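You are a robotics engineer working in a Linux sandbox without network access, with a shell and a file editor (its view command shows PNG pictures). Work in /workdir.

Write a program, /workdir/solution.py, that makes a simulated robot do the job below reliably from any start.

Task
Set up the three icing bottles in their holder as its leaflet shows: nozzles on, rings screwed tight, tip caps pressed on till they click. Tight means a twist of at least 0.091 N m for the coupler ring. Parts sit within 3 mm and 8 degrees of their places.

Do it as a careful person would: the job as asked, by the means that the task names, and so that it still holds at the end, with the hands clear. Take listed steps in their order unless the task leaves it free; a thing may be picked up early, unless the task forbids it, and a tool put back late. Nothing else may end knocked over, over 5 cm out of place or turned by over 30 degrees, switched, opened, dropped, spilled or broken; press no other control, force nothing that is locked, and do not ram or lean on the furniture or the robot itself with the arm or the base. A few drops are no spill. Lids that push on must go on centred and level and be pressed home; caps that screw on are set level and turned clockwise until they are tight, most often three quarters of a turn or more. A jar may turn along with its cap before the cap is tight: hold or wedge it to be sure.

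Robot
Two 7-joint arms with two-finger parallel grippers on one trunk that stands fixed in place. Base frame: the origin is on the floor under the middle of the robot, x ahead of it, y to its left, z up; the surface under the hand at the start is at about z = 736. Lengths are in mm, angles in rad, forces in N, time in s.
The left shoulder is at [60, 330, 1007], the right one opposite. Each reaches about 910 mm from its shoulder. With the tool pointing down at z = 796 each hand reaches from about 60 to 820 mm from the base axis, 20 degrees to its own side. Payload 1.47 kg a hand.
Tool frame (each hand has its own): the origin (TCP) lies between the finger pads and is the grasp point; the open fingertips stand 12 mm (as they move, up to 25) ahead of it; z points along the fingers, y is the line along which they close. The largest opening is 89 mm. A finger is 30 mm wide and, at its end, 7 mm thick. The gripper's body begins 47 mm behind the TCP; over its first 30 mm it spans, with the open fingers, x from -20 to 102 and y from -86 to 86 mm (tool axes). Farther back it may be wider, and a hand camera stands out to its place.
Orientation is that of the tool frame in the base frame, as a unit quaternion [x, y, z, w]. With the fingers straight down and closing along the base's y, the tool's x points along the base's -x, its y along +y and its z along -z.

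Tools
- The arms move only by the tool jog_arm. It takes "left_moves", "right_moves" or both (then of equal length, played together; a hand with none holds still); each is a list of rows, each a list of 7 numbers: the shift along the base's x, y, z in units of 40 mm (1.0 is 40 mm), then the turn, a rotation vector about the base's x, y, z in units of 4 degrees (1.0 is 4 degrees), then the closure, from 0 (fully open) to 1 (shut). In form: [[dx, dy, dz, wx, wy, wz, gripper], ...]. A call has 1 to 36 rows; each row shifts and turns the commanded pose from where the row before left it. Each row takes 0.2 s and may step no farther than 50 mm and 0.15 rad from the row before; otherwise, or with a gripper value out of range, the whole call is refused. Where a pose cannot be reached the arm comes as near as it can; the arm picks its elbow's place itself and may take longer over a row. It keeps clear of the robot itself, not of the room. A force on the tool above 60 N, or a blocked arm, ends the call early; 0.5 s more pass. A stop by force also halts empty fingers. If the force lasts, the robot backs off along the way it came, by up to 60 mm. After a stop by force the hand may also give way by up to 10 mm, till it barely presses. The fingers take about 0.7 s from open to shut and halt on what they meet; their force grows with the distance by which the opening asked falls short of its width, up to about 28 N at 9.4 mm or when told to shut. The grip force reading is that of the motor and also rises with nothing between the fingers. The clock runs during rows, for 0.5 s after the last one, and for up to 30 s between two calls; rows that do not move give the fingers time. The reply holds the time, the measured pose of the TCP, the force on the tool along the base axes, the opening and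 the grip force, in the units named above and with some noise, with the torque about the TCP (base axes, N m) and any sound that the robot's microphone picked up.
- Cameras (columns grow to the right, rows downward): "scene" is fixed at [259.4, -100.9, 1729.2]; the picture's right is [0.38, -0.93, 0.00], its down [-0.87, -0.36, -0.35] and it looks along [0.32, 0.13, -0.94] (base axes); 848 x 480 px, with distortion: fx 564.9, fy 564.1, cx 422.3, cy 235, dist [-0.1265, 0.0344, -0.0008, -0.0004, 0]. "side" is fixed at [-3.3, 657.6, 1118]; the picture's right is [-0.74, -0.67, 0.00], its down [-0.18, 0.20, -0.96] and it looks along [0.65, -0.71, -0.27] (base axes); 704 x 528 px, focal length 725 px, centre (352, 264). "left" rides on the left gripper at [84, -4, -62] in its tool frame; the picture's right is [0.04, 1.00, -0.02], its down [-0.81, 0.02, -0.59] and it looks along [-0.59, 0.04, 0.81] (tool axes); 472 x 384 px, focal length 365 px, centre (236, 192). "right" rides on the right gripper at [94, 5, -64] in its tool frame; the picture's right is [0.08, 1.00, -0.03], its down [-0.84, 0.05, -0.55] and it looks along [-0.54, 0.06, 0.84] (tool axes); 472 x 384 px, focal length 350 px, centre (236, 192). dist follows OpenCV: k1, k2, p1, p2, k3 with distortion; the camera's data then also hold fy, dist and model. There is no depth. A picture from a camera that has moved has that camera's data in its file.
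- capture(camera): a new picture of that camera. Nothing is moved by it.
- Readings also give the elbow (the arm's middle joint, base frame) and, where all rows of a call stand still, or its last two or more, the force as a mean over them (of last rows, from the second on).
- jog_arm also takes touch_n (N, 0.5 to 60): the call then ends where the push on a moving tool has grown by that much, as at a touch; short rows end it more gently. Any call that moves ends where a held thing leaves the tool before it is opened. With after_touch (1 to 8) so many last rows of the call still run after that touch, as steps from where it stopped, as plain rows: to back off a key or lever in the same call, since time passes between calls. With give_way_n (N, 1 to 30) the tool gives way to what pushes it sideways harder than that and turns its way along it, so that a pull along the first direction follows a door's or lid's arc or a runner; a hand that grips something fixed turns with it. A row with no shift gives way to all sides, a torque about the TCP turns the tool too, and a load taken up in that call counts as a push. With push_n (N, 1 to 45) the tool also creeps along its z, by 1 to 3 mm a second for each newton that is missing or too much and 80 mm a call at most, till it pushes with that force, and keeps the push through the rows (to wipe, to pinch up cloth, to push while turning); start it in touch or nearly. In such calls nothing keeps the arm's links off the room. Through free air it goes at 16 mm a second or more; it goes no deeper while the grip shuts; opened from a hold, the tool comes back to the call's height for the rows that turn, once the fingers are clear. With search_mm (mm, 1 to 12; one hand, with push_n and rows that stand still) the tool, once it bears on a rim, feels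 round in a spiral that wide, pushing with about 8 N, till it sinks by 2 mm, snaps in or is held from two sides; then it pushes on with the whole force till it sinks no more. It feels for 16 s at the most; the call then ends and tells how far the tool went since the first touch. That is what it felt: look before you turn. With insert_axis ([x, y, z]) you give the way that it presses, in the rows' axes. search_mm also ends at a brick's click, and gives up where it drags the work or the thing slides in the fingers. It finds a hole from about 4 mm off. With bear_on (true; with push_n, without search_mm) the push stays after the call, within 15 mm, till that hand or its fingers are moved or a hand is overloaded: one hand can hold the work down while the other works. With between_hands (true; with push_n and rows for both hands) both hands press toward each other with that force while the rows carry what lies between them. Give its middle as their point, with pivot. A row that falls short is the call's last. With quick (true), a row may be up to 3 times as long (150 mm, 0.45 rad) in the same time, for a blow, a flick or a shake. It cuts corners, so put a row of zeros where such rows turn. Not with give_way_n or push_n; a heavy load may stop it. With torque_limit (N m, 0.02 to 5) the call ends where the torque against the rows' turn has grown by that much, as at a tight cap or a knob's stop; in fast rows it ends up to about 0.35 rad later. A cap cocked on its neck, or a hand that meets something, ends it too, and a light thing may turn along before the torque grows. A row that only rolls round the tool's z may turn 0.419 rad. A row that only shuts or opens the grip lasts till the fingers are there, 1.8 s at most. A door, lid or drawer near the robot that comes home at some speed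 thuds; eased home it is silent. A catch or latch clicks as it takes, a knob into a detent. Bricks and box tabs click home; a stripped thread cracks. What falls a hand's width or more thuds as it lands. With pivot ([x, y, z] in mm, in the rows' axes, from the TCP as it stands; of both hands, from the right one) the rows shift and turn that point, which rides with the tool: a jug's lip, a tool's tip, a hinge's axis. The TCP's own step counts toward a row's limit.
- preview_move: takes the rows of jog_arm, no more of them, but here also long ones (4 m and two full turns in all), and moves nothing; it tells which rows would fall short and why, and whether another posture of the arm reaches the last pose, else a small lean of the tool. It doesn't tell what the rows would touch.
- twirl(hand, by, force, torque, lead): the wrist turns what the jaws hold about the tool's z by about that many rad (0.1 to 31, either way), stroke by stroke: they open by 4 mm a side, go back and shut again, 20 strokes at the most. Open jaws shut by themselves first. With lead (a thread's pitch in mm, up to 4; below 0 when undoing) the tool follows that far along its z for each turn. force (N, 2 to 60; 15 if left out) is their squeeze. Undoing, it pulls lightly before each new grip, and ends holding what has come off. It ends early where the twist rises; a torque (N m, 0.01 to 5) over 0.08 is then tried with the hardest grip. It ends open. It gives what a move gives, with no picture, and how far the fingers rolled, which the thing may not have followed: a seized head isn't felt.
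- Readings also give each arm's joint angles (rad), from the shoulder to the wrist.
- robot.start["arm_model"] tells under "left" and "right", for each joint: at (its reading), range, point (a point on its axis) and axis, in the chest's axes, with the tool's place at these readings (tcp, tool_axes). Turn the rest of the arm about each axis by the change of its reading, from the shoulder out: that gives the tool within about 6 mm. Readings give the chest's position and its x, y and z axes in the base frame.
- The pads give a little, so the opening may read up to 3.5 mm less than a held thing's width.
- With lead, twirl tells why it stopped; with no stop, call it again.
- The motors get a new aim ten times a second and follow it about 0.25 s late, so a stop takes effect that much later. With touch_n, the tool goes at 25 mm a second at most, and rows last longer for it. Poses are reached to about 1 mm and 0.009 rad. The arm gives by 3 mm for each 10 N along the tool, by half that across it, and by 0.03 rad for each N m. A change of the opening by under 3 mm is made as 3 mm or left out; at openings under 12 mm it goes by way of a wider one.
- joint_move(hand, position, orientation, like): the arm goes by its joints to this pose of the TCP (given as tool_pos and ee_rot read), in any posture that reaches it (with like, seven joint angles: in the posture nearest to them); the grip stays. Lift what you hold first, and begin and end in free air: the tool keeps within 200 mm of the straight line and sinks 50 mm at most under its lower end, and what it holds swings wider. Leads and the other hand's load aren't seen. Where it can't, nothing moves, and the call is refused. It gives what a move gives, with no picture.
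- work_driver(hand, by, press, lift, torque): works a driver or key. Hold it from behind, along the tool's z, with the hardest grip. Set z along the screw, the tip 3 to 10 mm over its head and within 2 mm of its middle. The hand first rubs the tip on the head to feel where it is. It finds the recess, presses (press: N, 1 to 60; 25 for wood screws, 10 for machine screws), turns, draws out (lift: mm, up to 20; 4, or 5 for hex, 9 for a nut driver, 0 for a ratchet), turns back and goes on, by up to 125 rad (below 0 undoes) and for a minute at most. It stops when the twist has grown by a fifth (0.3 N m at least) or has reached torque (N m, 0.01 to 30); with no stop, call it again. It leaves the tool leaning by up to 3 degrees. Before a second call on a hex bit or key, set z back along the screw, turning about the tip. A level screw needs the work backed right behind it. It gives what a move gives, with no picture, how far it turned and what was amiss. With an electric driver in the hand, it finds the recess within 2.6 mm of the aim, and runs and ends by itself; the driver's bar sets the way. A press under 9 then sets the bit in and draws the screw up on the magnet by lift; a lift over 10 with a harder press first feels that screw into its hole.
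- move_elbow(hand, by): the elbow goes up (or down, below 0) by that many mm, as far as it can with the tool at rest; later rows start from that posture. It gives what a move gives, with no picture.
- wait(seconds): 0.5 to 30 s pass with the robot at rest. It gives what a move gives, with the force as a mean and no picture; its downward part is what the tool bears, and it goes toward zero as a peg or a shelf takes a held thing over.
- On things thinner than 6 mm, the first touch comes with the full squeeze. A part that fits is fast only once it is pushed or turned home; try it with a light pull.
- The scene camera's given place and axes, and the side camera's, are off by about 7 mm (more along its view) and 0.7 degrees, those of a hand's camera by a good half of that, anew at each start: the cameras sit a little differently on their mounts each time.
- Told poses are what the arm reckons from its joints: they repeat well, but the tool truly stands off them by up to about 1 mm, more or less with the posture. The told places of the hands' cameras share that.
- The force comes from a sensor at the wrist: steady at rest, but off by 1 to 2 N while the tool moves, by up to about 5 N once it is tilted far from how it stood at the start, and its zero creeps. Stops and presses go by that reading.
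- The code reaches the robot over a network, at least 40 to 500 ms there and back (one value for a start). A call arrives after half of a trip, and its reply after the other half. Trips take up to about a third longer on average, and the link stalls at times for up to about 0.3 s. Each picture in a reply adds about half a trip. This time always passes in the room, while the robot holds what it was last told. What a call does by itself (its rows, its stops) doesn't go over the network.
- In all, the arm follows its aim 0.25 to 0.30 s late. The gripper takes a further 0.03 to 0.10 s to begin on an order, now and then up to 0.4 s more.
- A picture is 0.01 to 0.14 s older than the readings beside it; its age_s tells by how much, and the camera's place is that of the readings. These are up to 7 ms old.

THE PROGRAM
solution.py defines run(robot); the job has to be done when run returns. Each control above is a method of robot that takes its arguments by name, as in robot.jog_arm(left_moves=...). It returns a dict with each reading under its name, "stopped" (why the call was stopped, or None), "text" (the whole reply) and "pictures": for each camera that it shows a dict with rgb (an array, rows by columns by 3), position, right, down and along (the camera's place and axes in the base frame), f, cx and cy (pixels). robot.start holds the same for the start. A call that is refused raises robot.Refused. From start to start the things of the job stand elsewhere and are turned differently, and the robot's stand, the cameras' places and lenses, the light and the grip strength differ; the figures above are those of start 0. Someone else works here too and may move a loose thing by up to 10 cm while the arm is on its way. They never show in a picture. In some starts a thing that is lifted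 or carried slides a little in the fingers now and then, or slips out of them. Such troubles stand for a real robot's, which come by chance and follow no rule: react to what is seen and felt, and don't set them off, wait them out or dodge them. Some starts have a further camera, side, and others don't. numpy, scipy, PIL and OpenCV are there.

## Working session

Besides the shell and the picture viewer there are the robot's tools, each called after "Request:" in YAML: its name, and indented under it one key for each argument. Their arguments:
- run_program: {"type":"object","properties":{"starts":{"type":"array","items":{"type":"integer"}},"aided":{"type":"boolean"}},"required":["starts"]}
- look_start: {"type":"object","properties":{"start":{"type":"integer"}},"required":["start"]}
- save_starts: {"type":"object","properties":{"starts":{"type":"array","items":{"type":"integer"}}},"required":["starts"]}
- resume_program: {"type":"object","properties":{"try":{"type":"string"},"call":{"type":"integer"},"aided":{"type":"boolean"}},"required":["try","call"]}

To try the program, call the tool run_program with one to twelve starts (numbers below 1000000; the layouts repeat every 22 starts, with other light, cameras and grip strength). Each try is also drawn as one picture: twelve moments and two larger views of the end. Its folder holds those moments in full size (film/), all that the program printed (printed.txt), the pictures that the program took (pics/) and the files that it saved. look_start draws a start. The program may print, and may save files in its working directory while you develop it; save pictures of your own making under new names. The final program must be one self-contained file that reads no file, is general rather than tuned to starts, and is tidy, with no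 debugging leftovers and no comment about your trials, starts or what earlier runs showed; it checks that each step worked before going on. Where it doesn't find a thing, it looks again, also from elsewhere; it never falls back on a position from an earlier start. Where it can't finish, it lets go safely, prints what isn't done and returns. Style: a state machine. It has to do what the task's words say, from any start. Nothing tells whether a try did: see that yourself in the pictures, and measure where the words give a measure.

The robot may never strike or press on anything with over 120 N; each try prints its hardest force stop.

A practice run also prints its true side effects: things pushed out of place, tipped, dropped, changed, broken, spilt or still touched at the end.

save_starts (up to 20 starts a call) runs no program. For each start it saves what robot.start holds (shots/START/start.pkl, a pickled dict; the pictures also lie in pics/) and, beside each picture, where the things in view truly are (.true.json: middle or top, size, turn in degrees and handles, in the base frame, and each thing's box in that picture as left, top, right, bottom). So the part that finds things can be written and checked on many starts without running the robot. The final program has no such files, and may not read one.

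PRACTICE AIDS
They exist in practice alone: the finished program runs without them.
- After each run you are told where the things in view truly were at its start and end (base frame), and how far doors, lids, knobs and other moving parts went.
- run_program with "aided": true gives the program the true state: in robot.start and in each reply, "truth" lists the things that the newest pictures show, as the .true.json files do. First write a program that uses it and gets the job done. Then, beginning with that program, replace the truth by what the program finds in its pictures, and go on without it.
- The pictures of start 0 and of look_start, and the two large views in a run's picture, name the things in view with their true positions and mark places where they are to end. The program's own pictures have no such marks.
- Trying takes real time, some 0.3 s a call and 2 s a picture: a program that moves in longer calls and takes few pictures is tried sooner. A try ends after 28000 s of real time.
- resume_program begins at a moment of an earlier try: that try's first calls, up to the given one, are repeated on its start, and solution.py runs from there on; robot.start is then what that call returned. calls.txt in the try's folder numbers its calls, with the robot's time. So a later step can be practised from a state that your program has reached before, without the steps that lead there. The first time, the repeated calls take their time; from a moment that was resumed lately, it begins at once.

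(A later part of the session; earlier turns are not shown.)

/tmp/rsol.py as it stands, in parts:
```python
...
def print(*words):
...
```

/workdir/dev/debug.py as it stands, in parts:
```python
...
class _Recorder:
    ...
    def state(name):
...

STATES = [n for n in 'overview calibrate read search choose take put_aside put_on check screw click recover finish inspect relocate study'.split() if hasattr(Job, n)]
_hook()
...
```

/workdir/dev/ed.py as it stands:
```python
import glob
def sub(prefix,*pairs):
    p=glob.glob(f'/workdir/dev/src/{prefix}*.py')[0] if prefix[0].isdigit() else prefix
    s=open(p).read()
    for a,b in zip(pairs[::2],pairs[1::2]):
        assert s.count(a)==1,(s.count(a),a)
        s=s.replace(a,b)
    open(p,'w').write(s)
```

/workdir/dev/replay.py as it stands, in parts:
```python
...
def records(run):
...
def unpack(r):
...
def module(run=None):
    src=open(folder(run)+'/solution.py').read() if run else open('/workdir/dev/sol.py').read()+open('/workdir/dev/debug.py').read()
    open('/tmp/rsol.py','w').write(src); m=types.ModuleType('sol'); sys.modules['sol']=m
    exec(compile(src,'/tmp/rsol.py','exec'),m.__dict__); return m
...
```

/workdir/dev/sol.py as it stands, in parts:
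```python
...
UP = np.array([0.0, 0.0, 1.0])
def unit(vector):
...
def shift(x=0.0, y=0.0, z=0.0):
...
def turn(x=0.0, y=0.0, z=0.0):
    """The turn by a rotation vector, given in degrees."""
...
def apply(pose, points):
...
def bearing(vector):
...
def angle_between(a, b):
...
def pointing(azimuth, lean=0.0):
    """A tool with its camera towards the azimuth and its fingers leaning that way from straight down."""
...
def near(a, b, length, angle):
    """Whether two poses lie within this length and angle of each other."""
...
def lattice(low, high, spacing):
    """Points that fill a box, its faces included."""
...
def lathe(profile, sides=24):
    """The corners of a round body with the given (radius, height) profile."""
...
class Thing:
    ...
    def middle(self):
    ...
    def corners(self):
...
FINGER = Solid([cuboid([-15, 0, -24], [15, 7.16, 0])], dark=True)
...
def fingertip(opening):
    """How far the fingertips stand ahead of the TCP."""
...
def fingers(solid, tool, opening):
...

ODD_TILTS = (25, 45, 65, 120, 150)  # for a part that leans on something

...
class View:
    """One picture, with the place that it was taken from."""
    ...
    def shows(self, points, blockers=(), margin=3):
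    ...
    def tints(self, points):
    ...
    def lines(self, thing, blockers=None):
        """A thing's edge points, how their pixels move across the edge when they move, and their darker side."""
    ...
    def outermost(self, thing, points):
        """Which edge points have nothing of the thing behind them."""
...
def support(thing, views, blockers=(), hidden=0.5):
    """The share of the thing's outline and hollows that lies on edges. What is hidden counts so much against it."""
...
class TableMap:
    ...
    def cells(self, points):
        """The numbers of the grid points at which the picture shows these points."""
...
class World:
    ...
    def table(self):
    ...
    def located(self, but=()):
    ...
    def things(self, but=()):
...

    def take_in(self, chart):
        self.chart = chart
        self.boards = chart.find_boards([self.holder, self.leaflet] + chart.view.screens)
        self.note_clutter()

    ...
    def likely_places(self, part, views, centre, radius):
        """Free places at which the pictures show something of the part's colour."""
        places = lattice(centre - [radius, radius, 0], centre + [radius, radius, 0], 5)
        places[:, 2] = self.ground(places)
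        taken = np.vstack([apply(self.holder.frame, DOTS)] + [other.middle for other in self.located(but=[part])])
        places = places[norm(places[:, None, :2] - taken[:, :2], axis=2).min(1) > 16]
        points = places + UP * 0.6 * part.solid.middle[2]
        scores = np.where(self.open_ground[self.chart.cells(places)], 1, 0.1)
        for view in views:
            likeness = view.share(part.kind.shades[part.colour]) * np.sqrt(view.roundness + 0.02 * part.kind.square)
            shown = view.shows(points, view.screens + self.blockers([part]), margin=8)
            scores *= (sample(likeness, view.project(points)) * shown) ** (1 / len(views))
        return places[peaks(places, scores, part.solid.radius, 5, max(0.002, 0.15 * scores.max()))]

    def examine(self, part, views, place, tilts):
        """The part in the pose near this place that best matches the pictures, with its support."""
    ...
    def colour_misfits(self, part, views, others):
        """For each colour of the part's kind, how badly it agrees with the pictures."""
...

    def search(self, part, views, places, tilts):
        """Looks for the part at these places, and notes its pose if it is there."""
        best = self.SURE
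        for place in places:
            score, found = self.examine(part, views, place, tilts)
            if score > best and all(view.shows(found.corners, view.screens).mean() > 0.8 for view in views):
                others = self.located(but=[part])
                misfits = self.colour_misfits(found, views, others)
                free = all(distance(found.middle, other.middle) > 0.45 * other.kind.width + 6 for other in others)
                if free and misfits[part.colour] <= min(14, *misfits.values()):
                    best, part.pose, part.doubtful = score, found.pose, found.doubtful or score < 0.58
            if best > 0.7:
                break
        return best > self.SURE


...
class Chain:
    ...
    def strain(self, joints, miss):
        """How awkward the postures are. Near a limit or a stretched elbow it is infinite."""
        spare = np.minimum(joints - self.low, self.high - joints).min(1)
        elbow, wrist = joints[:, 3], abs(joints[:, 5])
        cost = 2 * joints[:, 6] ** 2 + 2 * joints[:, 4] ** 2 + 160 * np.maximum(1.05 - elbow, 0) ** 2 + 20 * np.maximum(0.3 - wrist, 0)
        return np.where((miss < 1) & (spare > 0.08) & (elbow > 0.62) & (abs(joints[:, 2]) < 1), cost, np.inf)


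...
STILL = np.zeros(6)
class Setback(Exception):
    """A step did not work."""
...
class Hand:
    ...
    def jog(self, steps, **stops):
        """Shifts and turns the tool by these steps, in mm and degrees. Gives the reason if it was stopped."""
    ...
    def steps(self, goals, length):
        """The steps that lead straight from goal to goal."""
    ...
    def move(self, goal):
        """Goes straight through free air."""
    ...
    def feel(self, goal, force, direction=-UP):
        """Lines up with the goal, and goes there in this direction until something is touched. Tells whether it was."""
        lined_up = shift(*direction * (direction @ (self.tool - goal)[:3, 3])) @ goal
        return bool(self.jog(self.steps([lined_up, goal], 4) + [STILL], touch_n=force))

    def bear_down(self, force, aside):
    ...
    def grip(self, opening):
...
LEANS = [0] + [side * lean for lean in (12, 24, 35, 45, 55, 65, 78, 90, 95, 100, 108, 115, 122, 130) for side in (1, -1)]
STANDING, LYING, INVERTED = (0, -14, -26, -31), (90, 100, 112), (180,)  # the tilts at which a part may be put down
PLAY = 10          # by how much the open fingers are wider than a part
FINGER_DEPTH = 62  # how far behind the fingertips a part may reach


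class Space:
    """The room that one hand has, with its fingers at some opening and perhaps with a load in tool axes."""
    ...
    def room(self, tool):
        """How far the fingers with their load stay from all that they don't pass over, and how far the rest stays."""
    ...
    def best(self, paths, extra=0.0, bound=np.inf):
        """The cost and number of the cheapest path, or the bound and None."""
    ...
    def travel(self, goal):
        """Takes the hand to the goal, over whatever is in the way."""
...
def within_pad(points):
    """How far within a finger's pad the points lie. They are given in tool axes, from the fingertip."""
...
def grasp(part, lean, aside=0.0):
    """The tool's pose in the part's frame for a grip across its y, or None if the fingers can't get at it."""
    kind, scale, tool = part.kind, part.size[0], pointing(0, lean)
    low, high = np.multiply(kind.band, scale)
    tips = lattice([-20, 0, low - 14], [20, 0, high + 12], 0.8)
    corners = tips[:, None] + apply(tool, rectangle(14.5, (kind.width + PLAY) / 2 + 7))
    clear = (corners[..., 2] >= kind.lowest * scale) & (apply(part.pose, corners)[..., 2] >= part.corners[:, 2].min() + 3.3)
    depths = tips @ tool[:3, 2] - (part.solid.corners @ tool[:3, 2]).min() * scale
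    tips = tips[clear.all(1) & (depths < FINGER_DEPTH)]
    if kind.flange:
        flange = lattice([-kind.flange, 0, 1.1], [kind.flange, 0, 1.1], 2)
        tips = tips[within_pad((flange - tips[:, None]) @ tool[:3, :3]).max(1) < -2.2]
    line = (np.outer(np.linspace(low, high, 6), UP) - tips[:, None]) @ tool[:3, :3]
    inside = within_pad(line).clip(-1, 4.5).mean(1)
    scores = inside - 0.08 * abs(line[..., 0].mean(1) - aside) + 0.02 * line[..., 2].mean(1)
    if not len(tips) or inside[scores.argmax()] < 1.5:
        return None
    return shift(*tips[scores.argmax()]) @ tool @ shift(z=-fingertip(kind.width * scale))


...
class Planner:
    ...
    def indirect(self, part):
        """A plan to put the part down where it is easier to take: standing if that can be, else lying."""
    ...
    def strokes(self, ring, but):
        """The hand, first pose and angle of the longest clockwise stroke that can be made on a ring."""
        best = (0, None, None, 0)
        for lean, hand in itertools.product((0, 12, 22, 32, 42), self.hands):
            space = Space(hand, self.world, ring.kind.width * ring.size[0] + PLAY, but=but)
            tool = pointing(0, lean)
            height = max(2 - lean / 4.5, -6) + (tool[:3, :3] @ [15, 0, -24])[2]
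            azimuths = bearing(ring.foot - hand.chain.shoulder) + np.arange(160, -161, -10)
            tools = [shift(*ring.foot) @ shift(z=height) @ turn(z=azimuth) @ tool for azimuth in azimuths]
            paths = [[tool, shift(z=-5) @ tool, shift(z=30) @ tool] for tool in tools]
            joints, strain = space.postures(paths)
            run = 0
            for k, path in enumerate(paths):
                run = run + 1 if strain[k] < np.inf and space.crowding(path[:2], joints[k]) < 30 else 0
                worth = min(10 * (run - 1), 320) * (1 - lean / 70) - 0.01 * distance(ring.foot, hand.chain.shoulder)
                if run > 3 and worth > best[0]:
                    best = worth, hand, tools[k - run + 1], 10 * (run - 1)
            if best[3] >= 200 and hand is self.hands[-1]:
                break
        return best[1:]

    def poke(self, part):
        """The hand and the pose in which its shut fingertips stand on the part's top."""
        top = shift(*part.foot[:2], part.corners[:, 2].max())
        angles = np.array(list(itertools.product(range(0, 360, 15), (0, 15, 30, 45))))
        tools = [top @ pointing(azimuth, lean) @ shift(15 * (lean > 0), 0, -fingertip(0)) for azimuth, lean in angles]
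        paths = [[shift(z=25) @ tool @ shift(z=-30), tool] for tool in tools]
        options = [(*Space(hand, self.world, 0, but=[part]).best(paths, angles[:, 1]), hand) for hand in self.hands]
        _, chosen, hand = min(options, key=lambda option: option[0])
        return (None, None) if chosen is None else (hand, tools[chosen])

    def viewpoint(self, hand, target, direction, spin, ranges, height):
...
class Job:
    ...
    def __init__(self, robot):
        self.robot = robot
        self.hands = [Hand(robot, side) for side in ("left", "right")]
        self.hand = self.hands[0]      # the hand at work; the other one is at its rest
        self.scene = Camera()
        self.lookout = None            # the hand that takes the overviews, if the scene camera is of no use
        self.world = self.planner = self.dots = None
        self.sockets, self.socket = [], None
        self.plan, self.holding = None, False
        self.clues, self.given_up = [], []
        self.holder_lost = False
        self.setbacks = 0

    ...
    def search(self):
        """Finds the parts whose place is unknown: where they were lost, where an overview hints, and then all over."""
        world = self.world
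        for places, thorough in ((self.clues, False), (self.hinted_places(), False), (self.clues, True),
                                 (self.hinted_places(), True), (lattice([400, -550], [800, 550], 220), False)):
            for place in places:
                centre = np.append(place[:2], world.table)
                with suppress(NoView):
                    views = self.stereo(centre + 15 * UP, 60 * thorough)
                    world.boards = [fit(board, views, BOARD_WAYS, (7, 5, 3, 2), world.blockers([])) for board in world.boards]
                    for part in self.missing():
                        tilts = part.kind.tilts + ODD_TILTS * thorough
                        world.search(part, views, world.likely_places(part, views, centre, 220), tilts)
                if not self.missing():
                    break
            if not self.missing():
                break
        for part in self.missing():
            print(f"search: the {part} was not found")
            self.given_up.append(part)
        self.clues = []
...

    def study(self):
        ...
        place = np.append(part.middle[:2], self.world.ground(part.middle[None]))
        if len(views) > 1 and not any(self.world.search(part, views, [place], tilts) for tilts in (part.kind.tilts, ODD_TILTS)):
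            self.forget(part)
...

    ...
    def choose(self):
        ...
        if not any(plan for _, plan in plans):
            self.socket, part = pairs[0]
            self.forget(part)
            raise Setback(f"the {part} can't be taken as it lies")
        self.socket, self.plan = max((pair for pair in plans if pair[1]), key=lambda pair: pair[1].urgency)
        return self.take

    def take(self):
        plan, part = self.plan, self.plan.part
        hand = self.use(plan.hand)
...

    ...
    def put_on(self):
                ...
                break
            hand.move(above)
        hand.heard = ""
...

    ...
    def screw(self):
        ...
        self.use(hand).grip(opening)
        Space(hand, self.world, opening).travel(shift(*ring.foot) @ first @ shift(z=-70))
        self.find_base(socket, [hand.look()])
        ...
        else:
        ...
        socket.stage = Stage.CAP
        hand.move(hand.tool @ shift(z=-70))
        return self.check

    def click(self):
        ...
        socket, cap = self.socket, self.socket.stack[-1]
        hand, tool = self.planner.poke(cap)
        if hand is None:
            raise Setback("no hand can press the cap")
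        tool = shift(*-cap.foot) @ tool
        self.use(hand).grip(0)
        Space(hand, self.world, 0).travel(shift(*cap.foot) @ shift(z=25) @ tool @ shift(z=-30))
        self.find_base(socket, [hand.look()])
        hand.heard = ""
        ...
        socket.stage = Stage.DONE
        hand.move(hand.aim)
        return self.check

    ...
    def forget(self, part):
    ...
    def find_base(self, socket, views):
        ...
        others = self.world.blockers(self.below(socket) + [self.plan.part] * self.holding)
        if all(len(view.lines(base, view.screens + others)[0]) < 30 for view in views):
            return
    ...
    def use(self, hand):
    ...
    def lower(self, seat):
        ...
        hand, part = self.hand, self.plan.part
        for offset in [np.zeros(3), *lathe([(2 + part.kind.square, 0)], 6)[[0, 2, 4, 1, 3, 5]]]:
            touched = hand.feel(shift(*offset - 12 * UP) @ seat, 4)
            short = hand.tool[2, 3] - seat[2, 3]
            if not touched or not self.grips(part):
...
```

View /workdir/view/a.png

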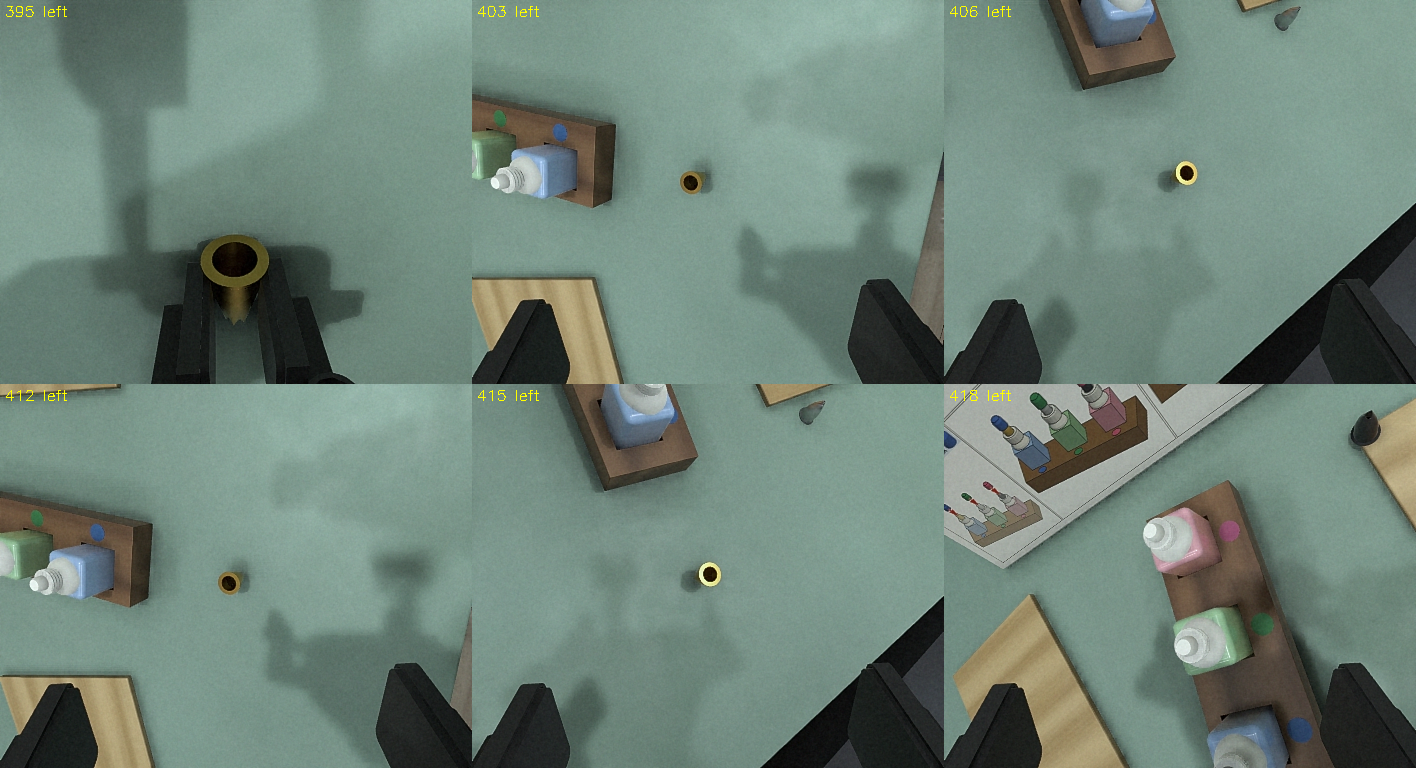

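```bash
cd /workdir/dev; cat > rel.py <<'E'
"""Relative error (load - base) at the last look before lowering, and the number of touches that followed."""
import re,glob,sys,numpy as np,collections
np.set_printoptions(precision=1,suppress=True,linewidth=200)
out=collections.defaultdict(list)
vec=lambda l,w:np.array(re.search(w+r' \[([^\]]*)\]',l)[1].split(),float)
for f in sorted(glob.glob(f'/workdir/runs/{sys.argv[1]}/log.txt')):
    load=base=None;on=False
    for l in open(f):
        if 'TAKE' in l: kind=l.split()[4]
        if 'PUT_ON' in l: on=True;load=base=None;t=[]
        elif on and ' load ' in l and 'err' in l: load=vec(l,'err')
        elif on and ' track ' in l and 'err' in l: base=vec(l,'err')
        elif on and ' touch ' in l: t.append(vec(l,'left'))
        elif on and ('CHECK' in l or '>>>' in l):
            on=False
            if t and load is not None and base is not None: out[kind].append(f"{np.linalg.norm((load-base)[:2]):.1f}/{np.linalg.norm(t[0][:2]):.1f}"+(f"x{len(t)}" if len(t)>1 else ''))
for k,v in out.items(): print(k,*v)
E
python3 rel.py '01[356]_*'; python3 - <<'E'
from replay import *
R=[r for r in records('016_start5') if not isinstance(r[2],str)]
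print([l for l in R[257][2]['text'].splitlines() if not l.startswith(('left','right','chest'))],R[257][2]['stopped'], [l for l in R[257][2]['text'].splitlines() if 'short' in l])
E
```

```text
bottle 0.5/0.7 0.7/1.0 0.3/0.4 0.8/0.2 2.8/0.5 1.9/0.6 0.4/0.4 0.4/0.5 0.8/1.0 0.4/0.7 0.4/0.1 0.6/0.2 4.6/0.9x7 0.7/0.8 1.4/0.2 0.8/0.8x3 1.2/0.1 0.3/0.6 1.8/0.9 2.5/0.4 1.1/1.2 1.9/0.4 1.0/1.0 1.0/0.4 0.7/0.9 0.9/0.6 0.7/0.3 0.4/0.1 2.1/0.3 1.0/0.2 1.1/0.2
nozzle 2.5/0.7x4 1.6/0.3 0.9/0.4 1.0/0.8 1.3/1.3 1.0/0.4 0.7/0.7 1.2/0.8 0.4/0.5 1.0/0.6 0.9/1.0 1.4/0.5x2 1.3/1.0 0.8/0.6 0.7/0.1 0.6/0.6 0.3/0.1 0.4/0.8 0.9/0.8 0.6/0.6 0.6/0.8 0.3/1.0 1.0/1.0 5.7/0.7x4 0.9/1.0 0.2/0.5 1.6/1.4
ring 1.1/0.7 1.7/0.1 1.1/0.6x3 0.9/0.2 0.7/0.3 1.5/1.1 0.8/0.3x5 0.6/0.4 0.7/1.1 1.4/0.6 0.8/0.4 0.4/0.4 0.8/0.4 0.4/0.8 1.1/1.0 0.9/0.2 0.2/0.7 1.3/0.0x7 0.7/0.3 0.8/0.7 0.7/0.3 1.1/0.4x2 1.1/0.7 2.1/0.2 1.2/0.4 0.8/0.5 1.7/0.2x2 2.5/0.6x2
cap 0.9/0.2 0.4/0.4 6.5/0.5x3 0.1/1.2 1.5/1.3 1.2/0.3 2.0/0.4 0.9/0.1 0.5/1.2 0.3/0.6 0.9/0.2 1.8/0.3 1.7/0.9 0.3/1.1 0.5/0.2 0.7/0.4 0.9/0.1 0.6/1.2 1.2/1.0 1.3/0.7 1.0/0.6 1.2/0.2 1.8/0.6 1.0/1.2 0.6/0.9 1.6/0.5 1.6/1.4
['time_s: 448.2'] None ['left hand out of reach, approached as far as the arm can: row 1 (row 1: the arm is stretched; short by 4.0 mm and 0.0 rad)']
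```

```bash
cd /workdir/dev; python3 - <<'E'
import ed
ed.sub('25','ODD_TILTS = (25, 45, 65, 120, 150)  # for a part that leans on something','ODD_TILTS = (25, 45, 65, 120, 150, 180)  # for a part that leans on something or stands on its tip')
ed.sub('55','''        return bool(self.jog(self.steps([lined_up, goal], 4) + [STILL], touch_n=force))
''','''        stop = self.jog(self.steps([lined_up, goal], 4) + [STILL], touch_n=force)
        if not stop and not near(self.tool, goal, 5, 4):
            raise Setback(f"the {self.side} hand fell short of its goal")
        return bool(stop)
''')
ed.sub('50','(elbow > 0.62)','(elbow > 0.65)')
ed.sub('60','''    clear = (corners[..., 2] >= kind.lowest * scale) & (apply(part.pose, corners)[..., 2] >= part.corners[:, 2].min() + 3.3)
    depths = tips @ tool[:3, 2] - (part.solid.corners @ tool[:3, 2]).min() * scale
    tips = tips[clear.all(1) & (depths < FINGER_DEPTH)]
    if kind.flange:
        flange = lattice([-kind.flange, 0, 1.1], [kind.flange, 0, 1.1], 2)
        tips = tips[within_pad((flange - tips[:, None]) @ tool[:3, :3]).max(1) < -2.2]
    line = (np.outer(np.linspace(low, high, 6), UP) - tips[:, None]) @ tool[:3, :3]
    inside = within_pad(line).clip(-1, 4.5).mean(1)
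    scores = inside - 0.08 * abs(line[..., 0].mean(1) - aside) + 0.02 * line[..., 2].mean(1)
    if not len(tips) or inside[scores.argmax()] < 1.5:
        return None
    return shift(*tips[scores.argmax()]) @ tool @ shift(z=-fingertip(kind.width * scale))
''','''    over_ground = apply(part.pose, corners)[..., 2].min(1) - part.corners[:, 2].min()
    depths = tips @ tool[:3, 2] - (part.solid.corners @ tool[:3, 2]).min() * scale
    line = (np.outer(np.linspace(low, high, 6), UP) - tips[:, None]) @ tool[:3, :3]
    inside = within_pad(line).clip(-1, 4.5).mean(1)
    usable = (corners[..., 2].min(1) >= kind.lowest * scale) & (over_ground > 2.3) & (depths < FINGER_DEPTH) & (inside > 1.5)
    if kind.flange:
        flange = lattice([-kind.flange, 0, 1.1], [kind.flange, 0, 1.1], 2) * scale
        usable &= within_pad((flange - tips[:, None]) @ tool[:3, :3]).max(1) < -2.2
    if not usable.any():
        return None
    scores = inside - 0.08 * abs(line[..., 0].mean(1) - aside) + 0.02 * line[..., 2].mean(1) + 2 * np.minimum(over_ground, 3.5)
    return shift(*tips[usable][scores[usable].argmax()]) @ tool @ shift(z=-fingertip(kind.width * scale))
''','(0, -14, -26, -31)','(0, -14, -26, -32)',
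'paths = [[tool, shift(z=-5) @ tool, shift(z=30) @ tool] for tool in tools]','paths = [[tool, shift(z=-5) @ tool, tool @ OFF_RING] for tool in tools]',
'''FINGER_DEPTH = 62  # how far behind the fingertips a part may reach
''','''FINGER_DEPTH = 62  # how far behind the fingertips a part may reach
OFF_RING = shift(z=-50)
''',
'''        """The hand and the pose in which its shut fingertips stand on the part's top."""''','''        """The hand and the path by which its shut fingertips come to stand on the part's top."""''',
'''        paths = [[shift(z=25) @ tool @ shift(z=-30), tool] for tool in tools]
        options = [(*Space(hand, self.world, 0, but=[part]).best(paths, angles[:, 1]), hand) for hand in self.hands]
        _, chosen, hand = min(options, key=lambda option: option[0])
        return (None, None) if chosen is None else (hand, tools[chosen])
''','''        return self.touch(part, [[shift(z=25) @ tool @ shift(z=-30), tool] for tool in tools], angles[:, 1])

    def shove(self, part):
        """The hand and the path by which its shut fingertips go down beside a part and push it to where it has more room."""
        ground, space = part.corners[:, 2].min(), Space(self.hands[0], self.world, 0)
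        walls = cKDTree(space.points[space.points[:, 2] > ground + 3, :2])
        paths, extra = [], []
        for way in unit(lathe([(1, 0)], 24)):
            rooms = walls.query(part.middle[:2] + np.outer(range(0, 51, 10), way[:2]))[0]
            if rooms.min() < min(rooms[0] - 3, part.solid.radius) or not self.world.is_open(part.middle + 70 * way):
                continue
            for azimuth, lean, height in itertools.product(range(0, 360, 90), (0, 20, 40), (4, 12)):
                tool = pointing(bearing(way) + azimuth, lean)
                tips = np.vstack([finger.corners for finger in fingers(FINGER, tool, 0)])
                lowest = tips[tips[:, 2] < tips[:, 2].min() + 0.1].mean(0)
                back = ((part.corners - part.middle) @ way).min() - ((tips - lowest) @ way).max() - 4
                tool = shift(*np.append(part.middle[:2], ground + height) + back * way - lowest) @ tool
                if space.room(tool)[1] > 3:
                    paths.append([tool @ shift(z=-50), tool, shift(*25 * way) @ tool, shift(*50 * way) @ tool])
                    extra.append(0.3 * lean + height + max(70 - rooms[-1], 0))
        return self.touch(part, paths, extra)

    def touch(self, part, paths, extra):
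        """The hand and the best of these paths for its shut fingers."""
        options = [(*Space(hand, self.world, 0, but=[part]).best(paths, extra), hand) for hand in self.hands if paths]
        _, chosen, hand = min(options, key=lambda option: option[0], default=(0, None, None))
        if chosen is None:
            raise Setback(f"no hand can get at the {part}")
        return hand, paths[chosen]
''')
ed.sub('45','''    def take_in(self''','''    def is_open(self, points):
        """Which points lie over the table, away from its edges and from unknown things."""
        return self.open_ground[self.chart.cells(points)]

    def take_in(self''','np.where(self.open_ground[self.chart.cells(places)], 1, 0.1)','np.where(self.is_open(places), 1, 0.1)')
ed.sub('70','''            self.socket, part = pairs[0]
            self.forget(part)
            raise Setback(f"the {part} can't be taken as it lies")
''','''            self.socket, self.stuck = pairs[0]
            return self.nudge
''','''        self.plan, self.holding = None, False
''','''        self.plan, self.holding, self.stuck = None, False, None
''','''    def take(self):
''','''    def nudge(self):
        """Pushes a part that can't be gripped as it lies a little way over the table."""
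        part = self.stuck
        try:
            hand, (above, beside, _, end) = self.planner.shove(part)
            self.use(hand).grip(0)
            Space(hand, self.world, 0).travel(above)
        finally:
            self.forget(part)
        if hand.feel(beside, 4, beside[:3, 2]) or hand.feel(end, 4):
            raise Setback(f"the {part} could not be pushed aside")
        self.socket.setbacks[self.socket.stage] += 1
        hand.move(beside)
        hand.move(above)
        return self.choose

    def take(self):
''','travel(shift(*ring.foot) @ first @ shift(z=-70))','travel(shift(*ring.foot) @ first @ OFF_RING)',
'''        hand.move(hand.tool @ shift(z=-70))
''','''        hand.move(shift(z=5) @ hand.tool @ OFF_RING)
''','''        hand, tool = self.planner.poke(cap)
        if hand is None:
            raise Setback("no hand can press the cap")
        tool = shift(*-cap.foot) @ tool
        self.use(hand).grip(0)
        Space(hand, self.world, 0).travel(shift(*cap.foot) @ shift(z=25) @ tool @ shift(z=-30))
''','''        hand, (above, tool) = self.planner.poke(cap)
        tool = shift(*-cap.foot) @ tool
        self.use(hand).grip(0)
        Space(hand, self.world, 0).travel(above)
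''','hand.move(hand.aim)','hand.move(above)',
'''        if all(len(view.lines(base, view.screens + others)[0]) < 30 for view in views):''',
'''        if all(view.outermost(base, view.lines(base, view.screens + others)[0]).sum() < 25 for view in views):''',
'''        for offset in [np.zeros(3), *lathe([(2 + part.kind.square, 0)], 6)[[0, 2, 4, 1, 3, 5]]]:
            touched = hand.feel(shift(*offset - 12 * UP) @ seat, 4)
''','''        for number in range(9):
            offset = apply(turn(z=137.5 * number), [(1.5 + 0.7 * part.kind.square) * number ** 0.35, 0, -12])
            touched = hand.feel(shift(*offset) @ seat, 4)
''')
ed.sub('debug.py','relocate study','relocate study nudge')
E
python3 build.py debug; cat > t17.py <<'E'
from state import *; from sol import *; import time
J=state('016_start11',398); W=J.world; part=[p for p in W.parts if str(p)=='gold nozzle'][0]
R=[r for r in records('016_start11') if not isinstance(r[2],str)]
def view(n):
    h=J.hands[0]; h.reading=R[n-1][2]; return View(h.camera,unpack(R[n][2])['pictures']['left'],h.tool,h.opening)
for ns in((403,406),(424,427)):
    V=[view(n) for n in ns]; part.pose=None
    print(W.search(part,V,W.likely_places(part,V,np.array([380,107,W.table]),220),part.kind.tilts+ODD_TILTS), part.pose is not None and (part.middle,part.tilt,support(part,V),W.colour_misfits(part,V,[])))
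t=time.time(); print(J.planner.indirect(part)); h,path=J.planner.shove(part); print(h.side,[p[:3,3] for p in path],path[1][:3,:3],time.time()-t)
for n in (308,349,385):
    J=state('016_start11',n); part=[p for p in J.world.parts if str(p)=='gold nozzle'][0]
    t=time.time(); p=J.planner.indirect(part); print(p and (p.lean,p.hand.side,round(p.cost),p.stopover[:3,3],angle_between(p.stopover[:3,2],UP)),round(time.time()-t))
E
python3 t17.py
```

```text
end of record
False False
False FalseTraceback (most recent call last):
  File "/workdir/dev/t17.py", line 9, in <module>
    t=time.time(); print(J.planner.indirect(part)); h,path=J.planner.shove(part); print(h.side,[p[:3,3] for p in path],path[1][:3,:3],time.time()-t)
                         ~~~~~~~~~~~~~~~~~~^^^^^^
  File "/workdir/dev/sol.py", line 1421, in indirect
    picks = [self.pick(hand, part, lean) for hand in self.hands for lean in LEANS]
             ~~~~~~~~~^^^^^^^^^^^^^^^^^^
  File "/workdir/dev/sol.py", line 1378, in pick
    for spun in spins(part, pose):
                ~~~~~^^^^^^^^^^^^
  File "/workdir/dev/sol.py", line 1328, in spins
    level = bearing(pose[2, :3])
                    ~~~~^^^^^^^
TypeError: 'NoneType' object is not subscriptable
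```

```bash
cd /workdir/dev; head -5 t17.py > t18.py; cat >> t18.py <<'E'
for ns in((403,406),(424,427)):
    V=[view(n) for n in ns]; part.pose=None
    P=W.likely_places(part,V,np.array([380,107,W.table]),220); print(P)
    for p in P[:1]:
      for tilts in ((0,),(102,),(150,),(180,)):
        s,f=W.examine(part,V,p,tilts); print(tilts,s,f and (f.middle,f.tilt,W.colour_misfits(f,V,[])))
    pts=apply(f.frame,f.solid.skins[0])
    for v in V: sh=pts[v.shows(pts,[f])]; print(np.percentile(v.tints(.85*sh+.15*sh.mean(0)),(25,50,75),axis=0).ravel())
E
python3 t18.py | sed 's/np.float64//g'
```

```text
[[390.   102.   733.43]
 [490.   122.   733.43]
 [480.    62.   733.43]
 [505.    67.   765.21]
 [520.   122.   765.21]]
(0,) 0.4485030801114202 (array([390.37, 107.16, 749.39]), (0.13381663206421116), {'gold': (9.74854834697685), 'black': (11.51265326705294), 'silver': (1.709120254319678)})
(102,) 0.2804286878407119 (array([393.68, 100.77, 740.95]), (102.04086491660502), {'gold': (6.544008534014744), 'black': (20.24192946224851), 'silver': (5.9813120793711345)})
(150,) 0.6493179397897988 (array([389.18,  96.83, 749.84]), (167.0889716191435), {'gold': (11.799978086843446), 'black': (19.01798304437684), 'silver': (2.4173319993179696)})
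(180,) 0.750910634700981 (array([390.34, 100.29, 748.94]), (179.70625147239502), {'gold': (8.368002425352984), 'black': (10.604214354509846), 'silver': (3.9878628971295864)})
[-0.55  0.1  -0.34 -0.52  0.13 -0.26 -0.49  0.17 -0.19]
[-0.73  0.12 -0.36 -0.67  0.15 -0.28 -0.57  0.17 -0.19]
[[390.   102.   733.43]
 [585.   107.   765.21]
 [495.   117.   765.21]
 [480.    62.   733.43]
 [500.    67.   765.21]]
(0,) 0.5135859961603049 (array([389.8 , 108.13, 754.02]), (11.706586652104292), {'gold': (7.670927973514738), 'black': (12.775840621980928), 'silver': (3.3543086867703806)})
(102,) 0 None
(150,) 0.6904002634817061 (array([390.41, 103.34, 749.43]), (169.4662041305387), {'gold': (9.38977717699579), 'black': (17.968925132282596), 'silver': (3.503903485645478)})
(180,) 0.699826109758717 (array([390.56, 100.34, 748.96]), (179.65791766448396), {'gold': (8.12515758952145), 'black': (11.894135655533251), 'silver': (4.366454026358941)})
[-0.58  0.11 -0.38 -0.54  0.14 -0.28 -0.48  0.18 -0.18]
[-0.66  0.11 -0.38 -0.61  0.15 -0.29 -0.55  0.19 -0.22]
```

```bash
cd /workdir/dev; python3 - <<'E'
import ed
ed.sub('45','''    def search(self, part, views, places, tilts):
        """Looks for the part at these places, and notes its pose if it is there."""
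        best = self.SURE
        for place in places:
            score, found = self.examine(part, views, place, tilts)
''','''    def search(self, part, views, places, thorough):
        """Looks for the part at these places, and notes its pose if it is there.

        A thorough search also tries odd tilts, and rules out the colours of parts that are known to be elsewhere.
        """
        elsewhere = {other.colour for other in self.located(but=[part]) if thorough and other.kind is part.kind}
        colours, best = set(part.kind.shades) - elsewhere, self.SURE
        for place in places:
            score, found = self.examine(part, views, place, part.kind.tilts + ODD_TILTS * thorough)
''','<= min(14, *misfits.values()):','<= min([14] + [misfits[colour] for colour in colours]):')
ed.sub('70','''                        tilts = part.kind.tilts + ODD_TILTS * thorough
                        world.search(part, views, world.likely_places(part, views, centre, 220), tilts)
''','''                        world.search(part, views, world.likely_places(part, views, centre, 220), thorough)
''','self.world.search(part, views, [place], tilts) for tilts in (part.kind.tilts, ODD_TILTS))','self.world.search(part, views, [place], thorough) for thorough in (False, True))')
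ed.sub('t17.py','part.kind.tilts+ODD_TILTS','True')
E
grep -n "\.search(" t_parts.py t_hint.py | cut -c1-200; python3 build.py debug; python3 t17.py | sed 's/np.float64//g'
```

```text
t_parts.py:30:                log.clear(); ok=W.search(p,vs,W.likely_places(p,vs,c,220),p.kind.tilts)
True (array([390.34, 100.29, 748.94]), (179.70625147239502), (0.750910634700981), {'gold': (8.368002425352984), 'black': (10.604214354509846), 'silver': (3.9878628971295864)})
True (array([390.56, 100.34, 748.96]), (179.65791766448396), (0.699826109758717), {'gold': (8.12515758952145), 'black': (11.894135655533251), 'silver': (4.366454026358941)})
None
right [array([369.9 ,  79.67, 811.66]), array([369.9 ,  79.67, 761.66]), array([387.58,  97.35, 761.66]), array([405.26, 115.03, 761.66])] [[ 0.71  0.71  0.  ]
 [ 0.71 -0.71 -0.  ]
 [ 0.    0.   -1.  ]] 5.153172492980957
end of record
(95, 'right', 51, array([371.7, 149.4, 738.8]), (32.0000000001834)) 5
end of record
(95, 'left', 47, array([628.5, 521.5, 738.8]), (32.0000000001834)) 10
end of record
(95, 'right', 57, array([371.7, 149.4, 738.8]), (32.000000000183384)) 8
```

```bash
cd /workdir/dev; sed -i 's/,p.kind.tilts)/,False)/' t_parts.py; python3 -c "
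import ed; ed.sub('60','max(70 - rooms[-1], 0)','max(90 - rooms[-1], 0)')"; python3 build.py debug
```

```text
(no output)
```

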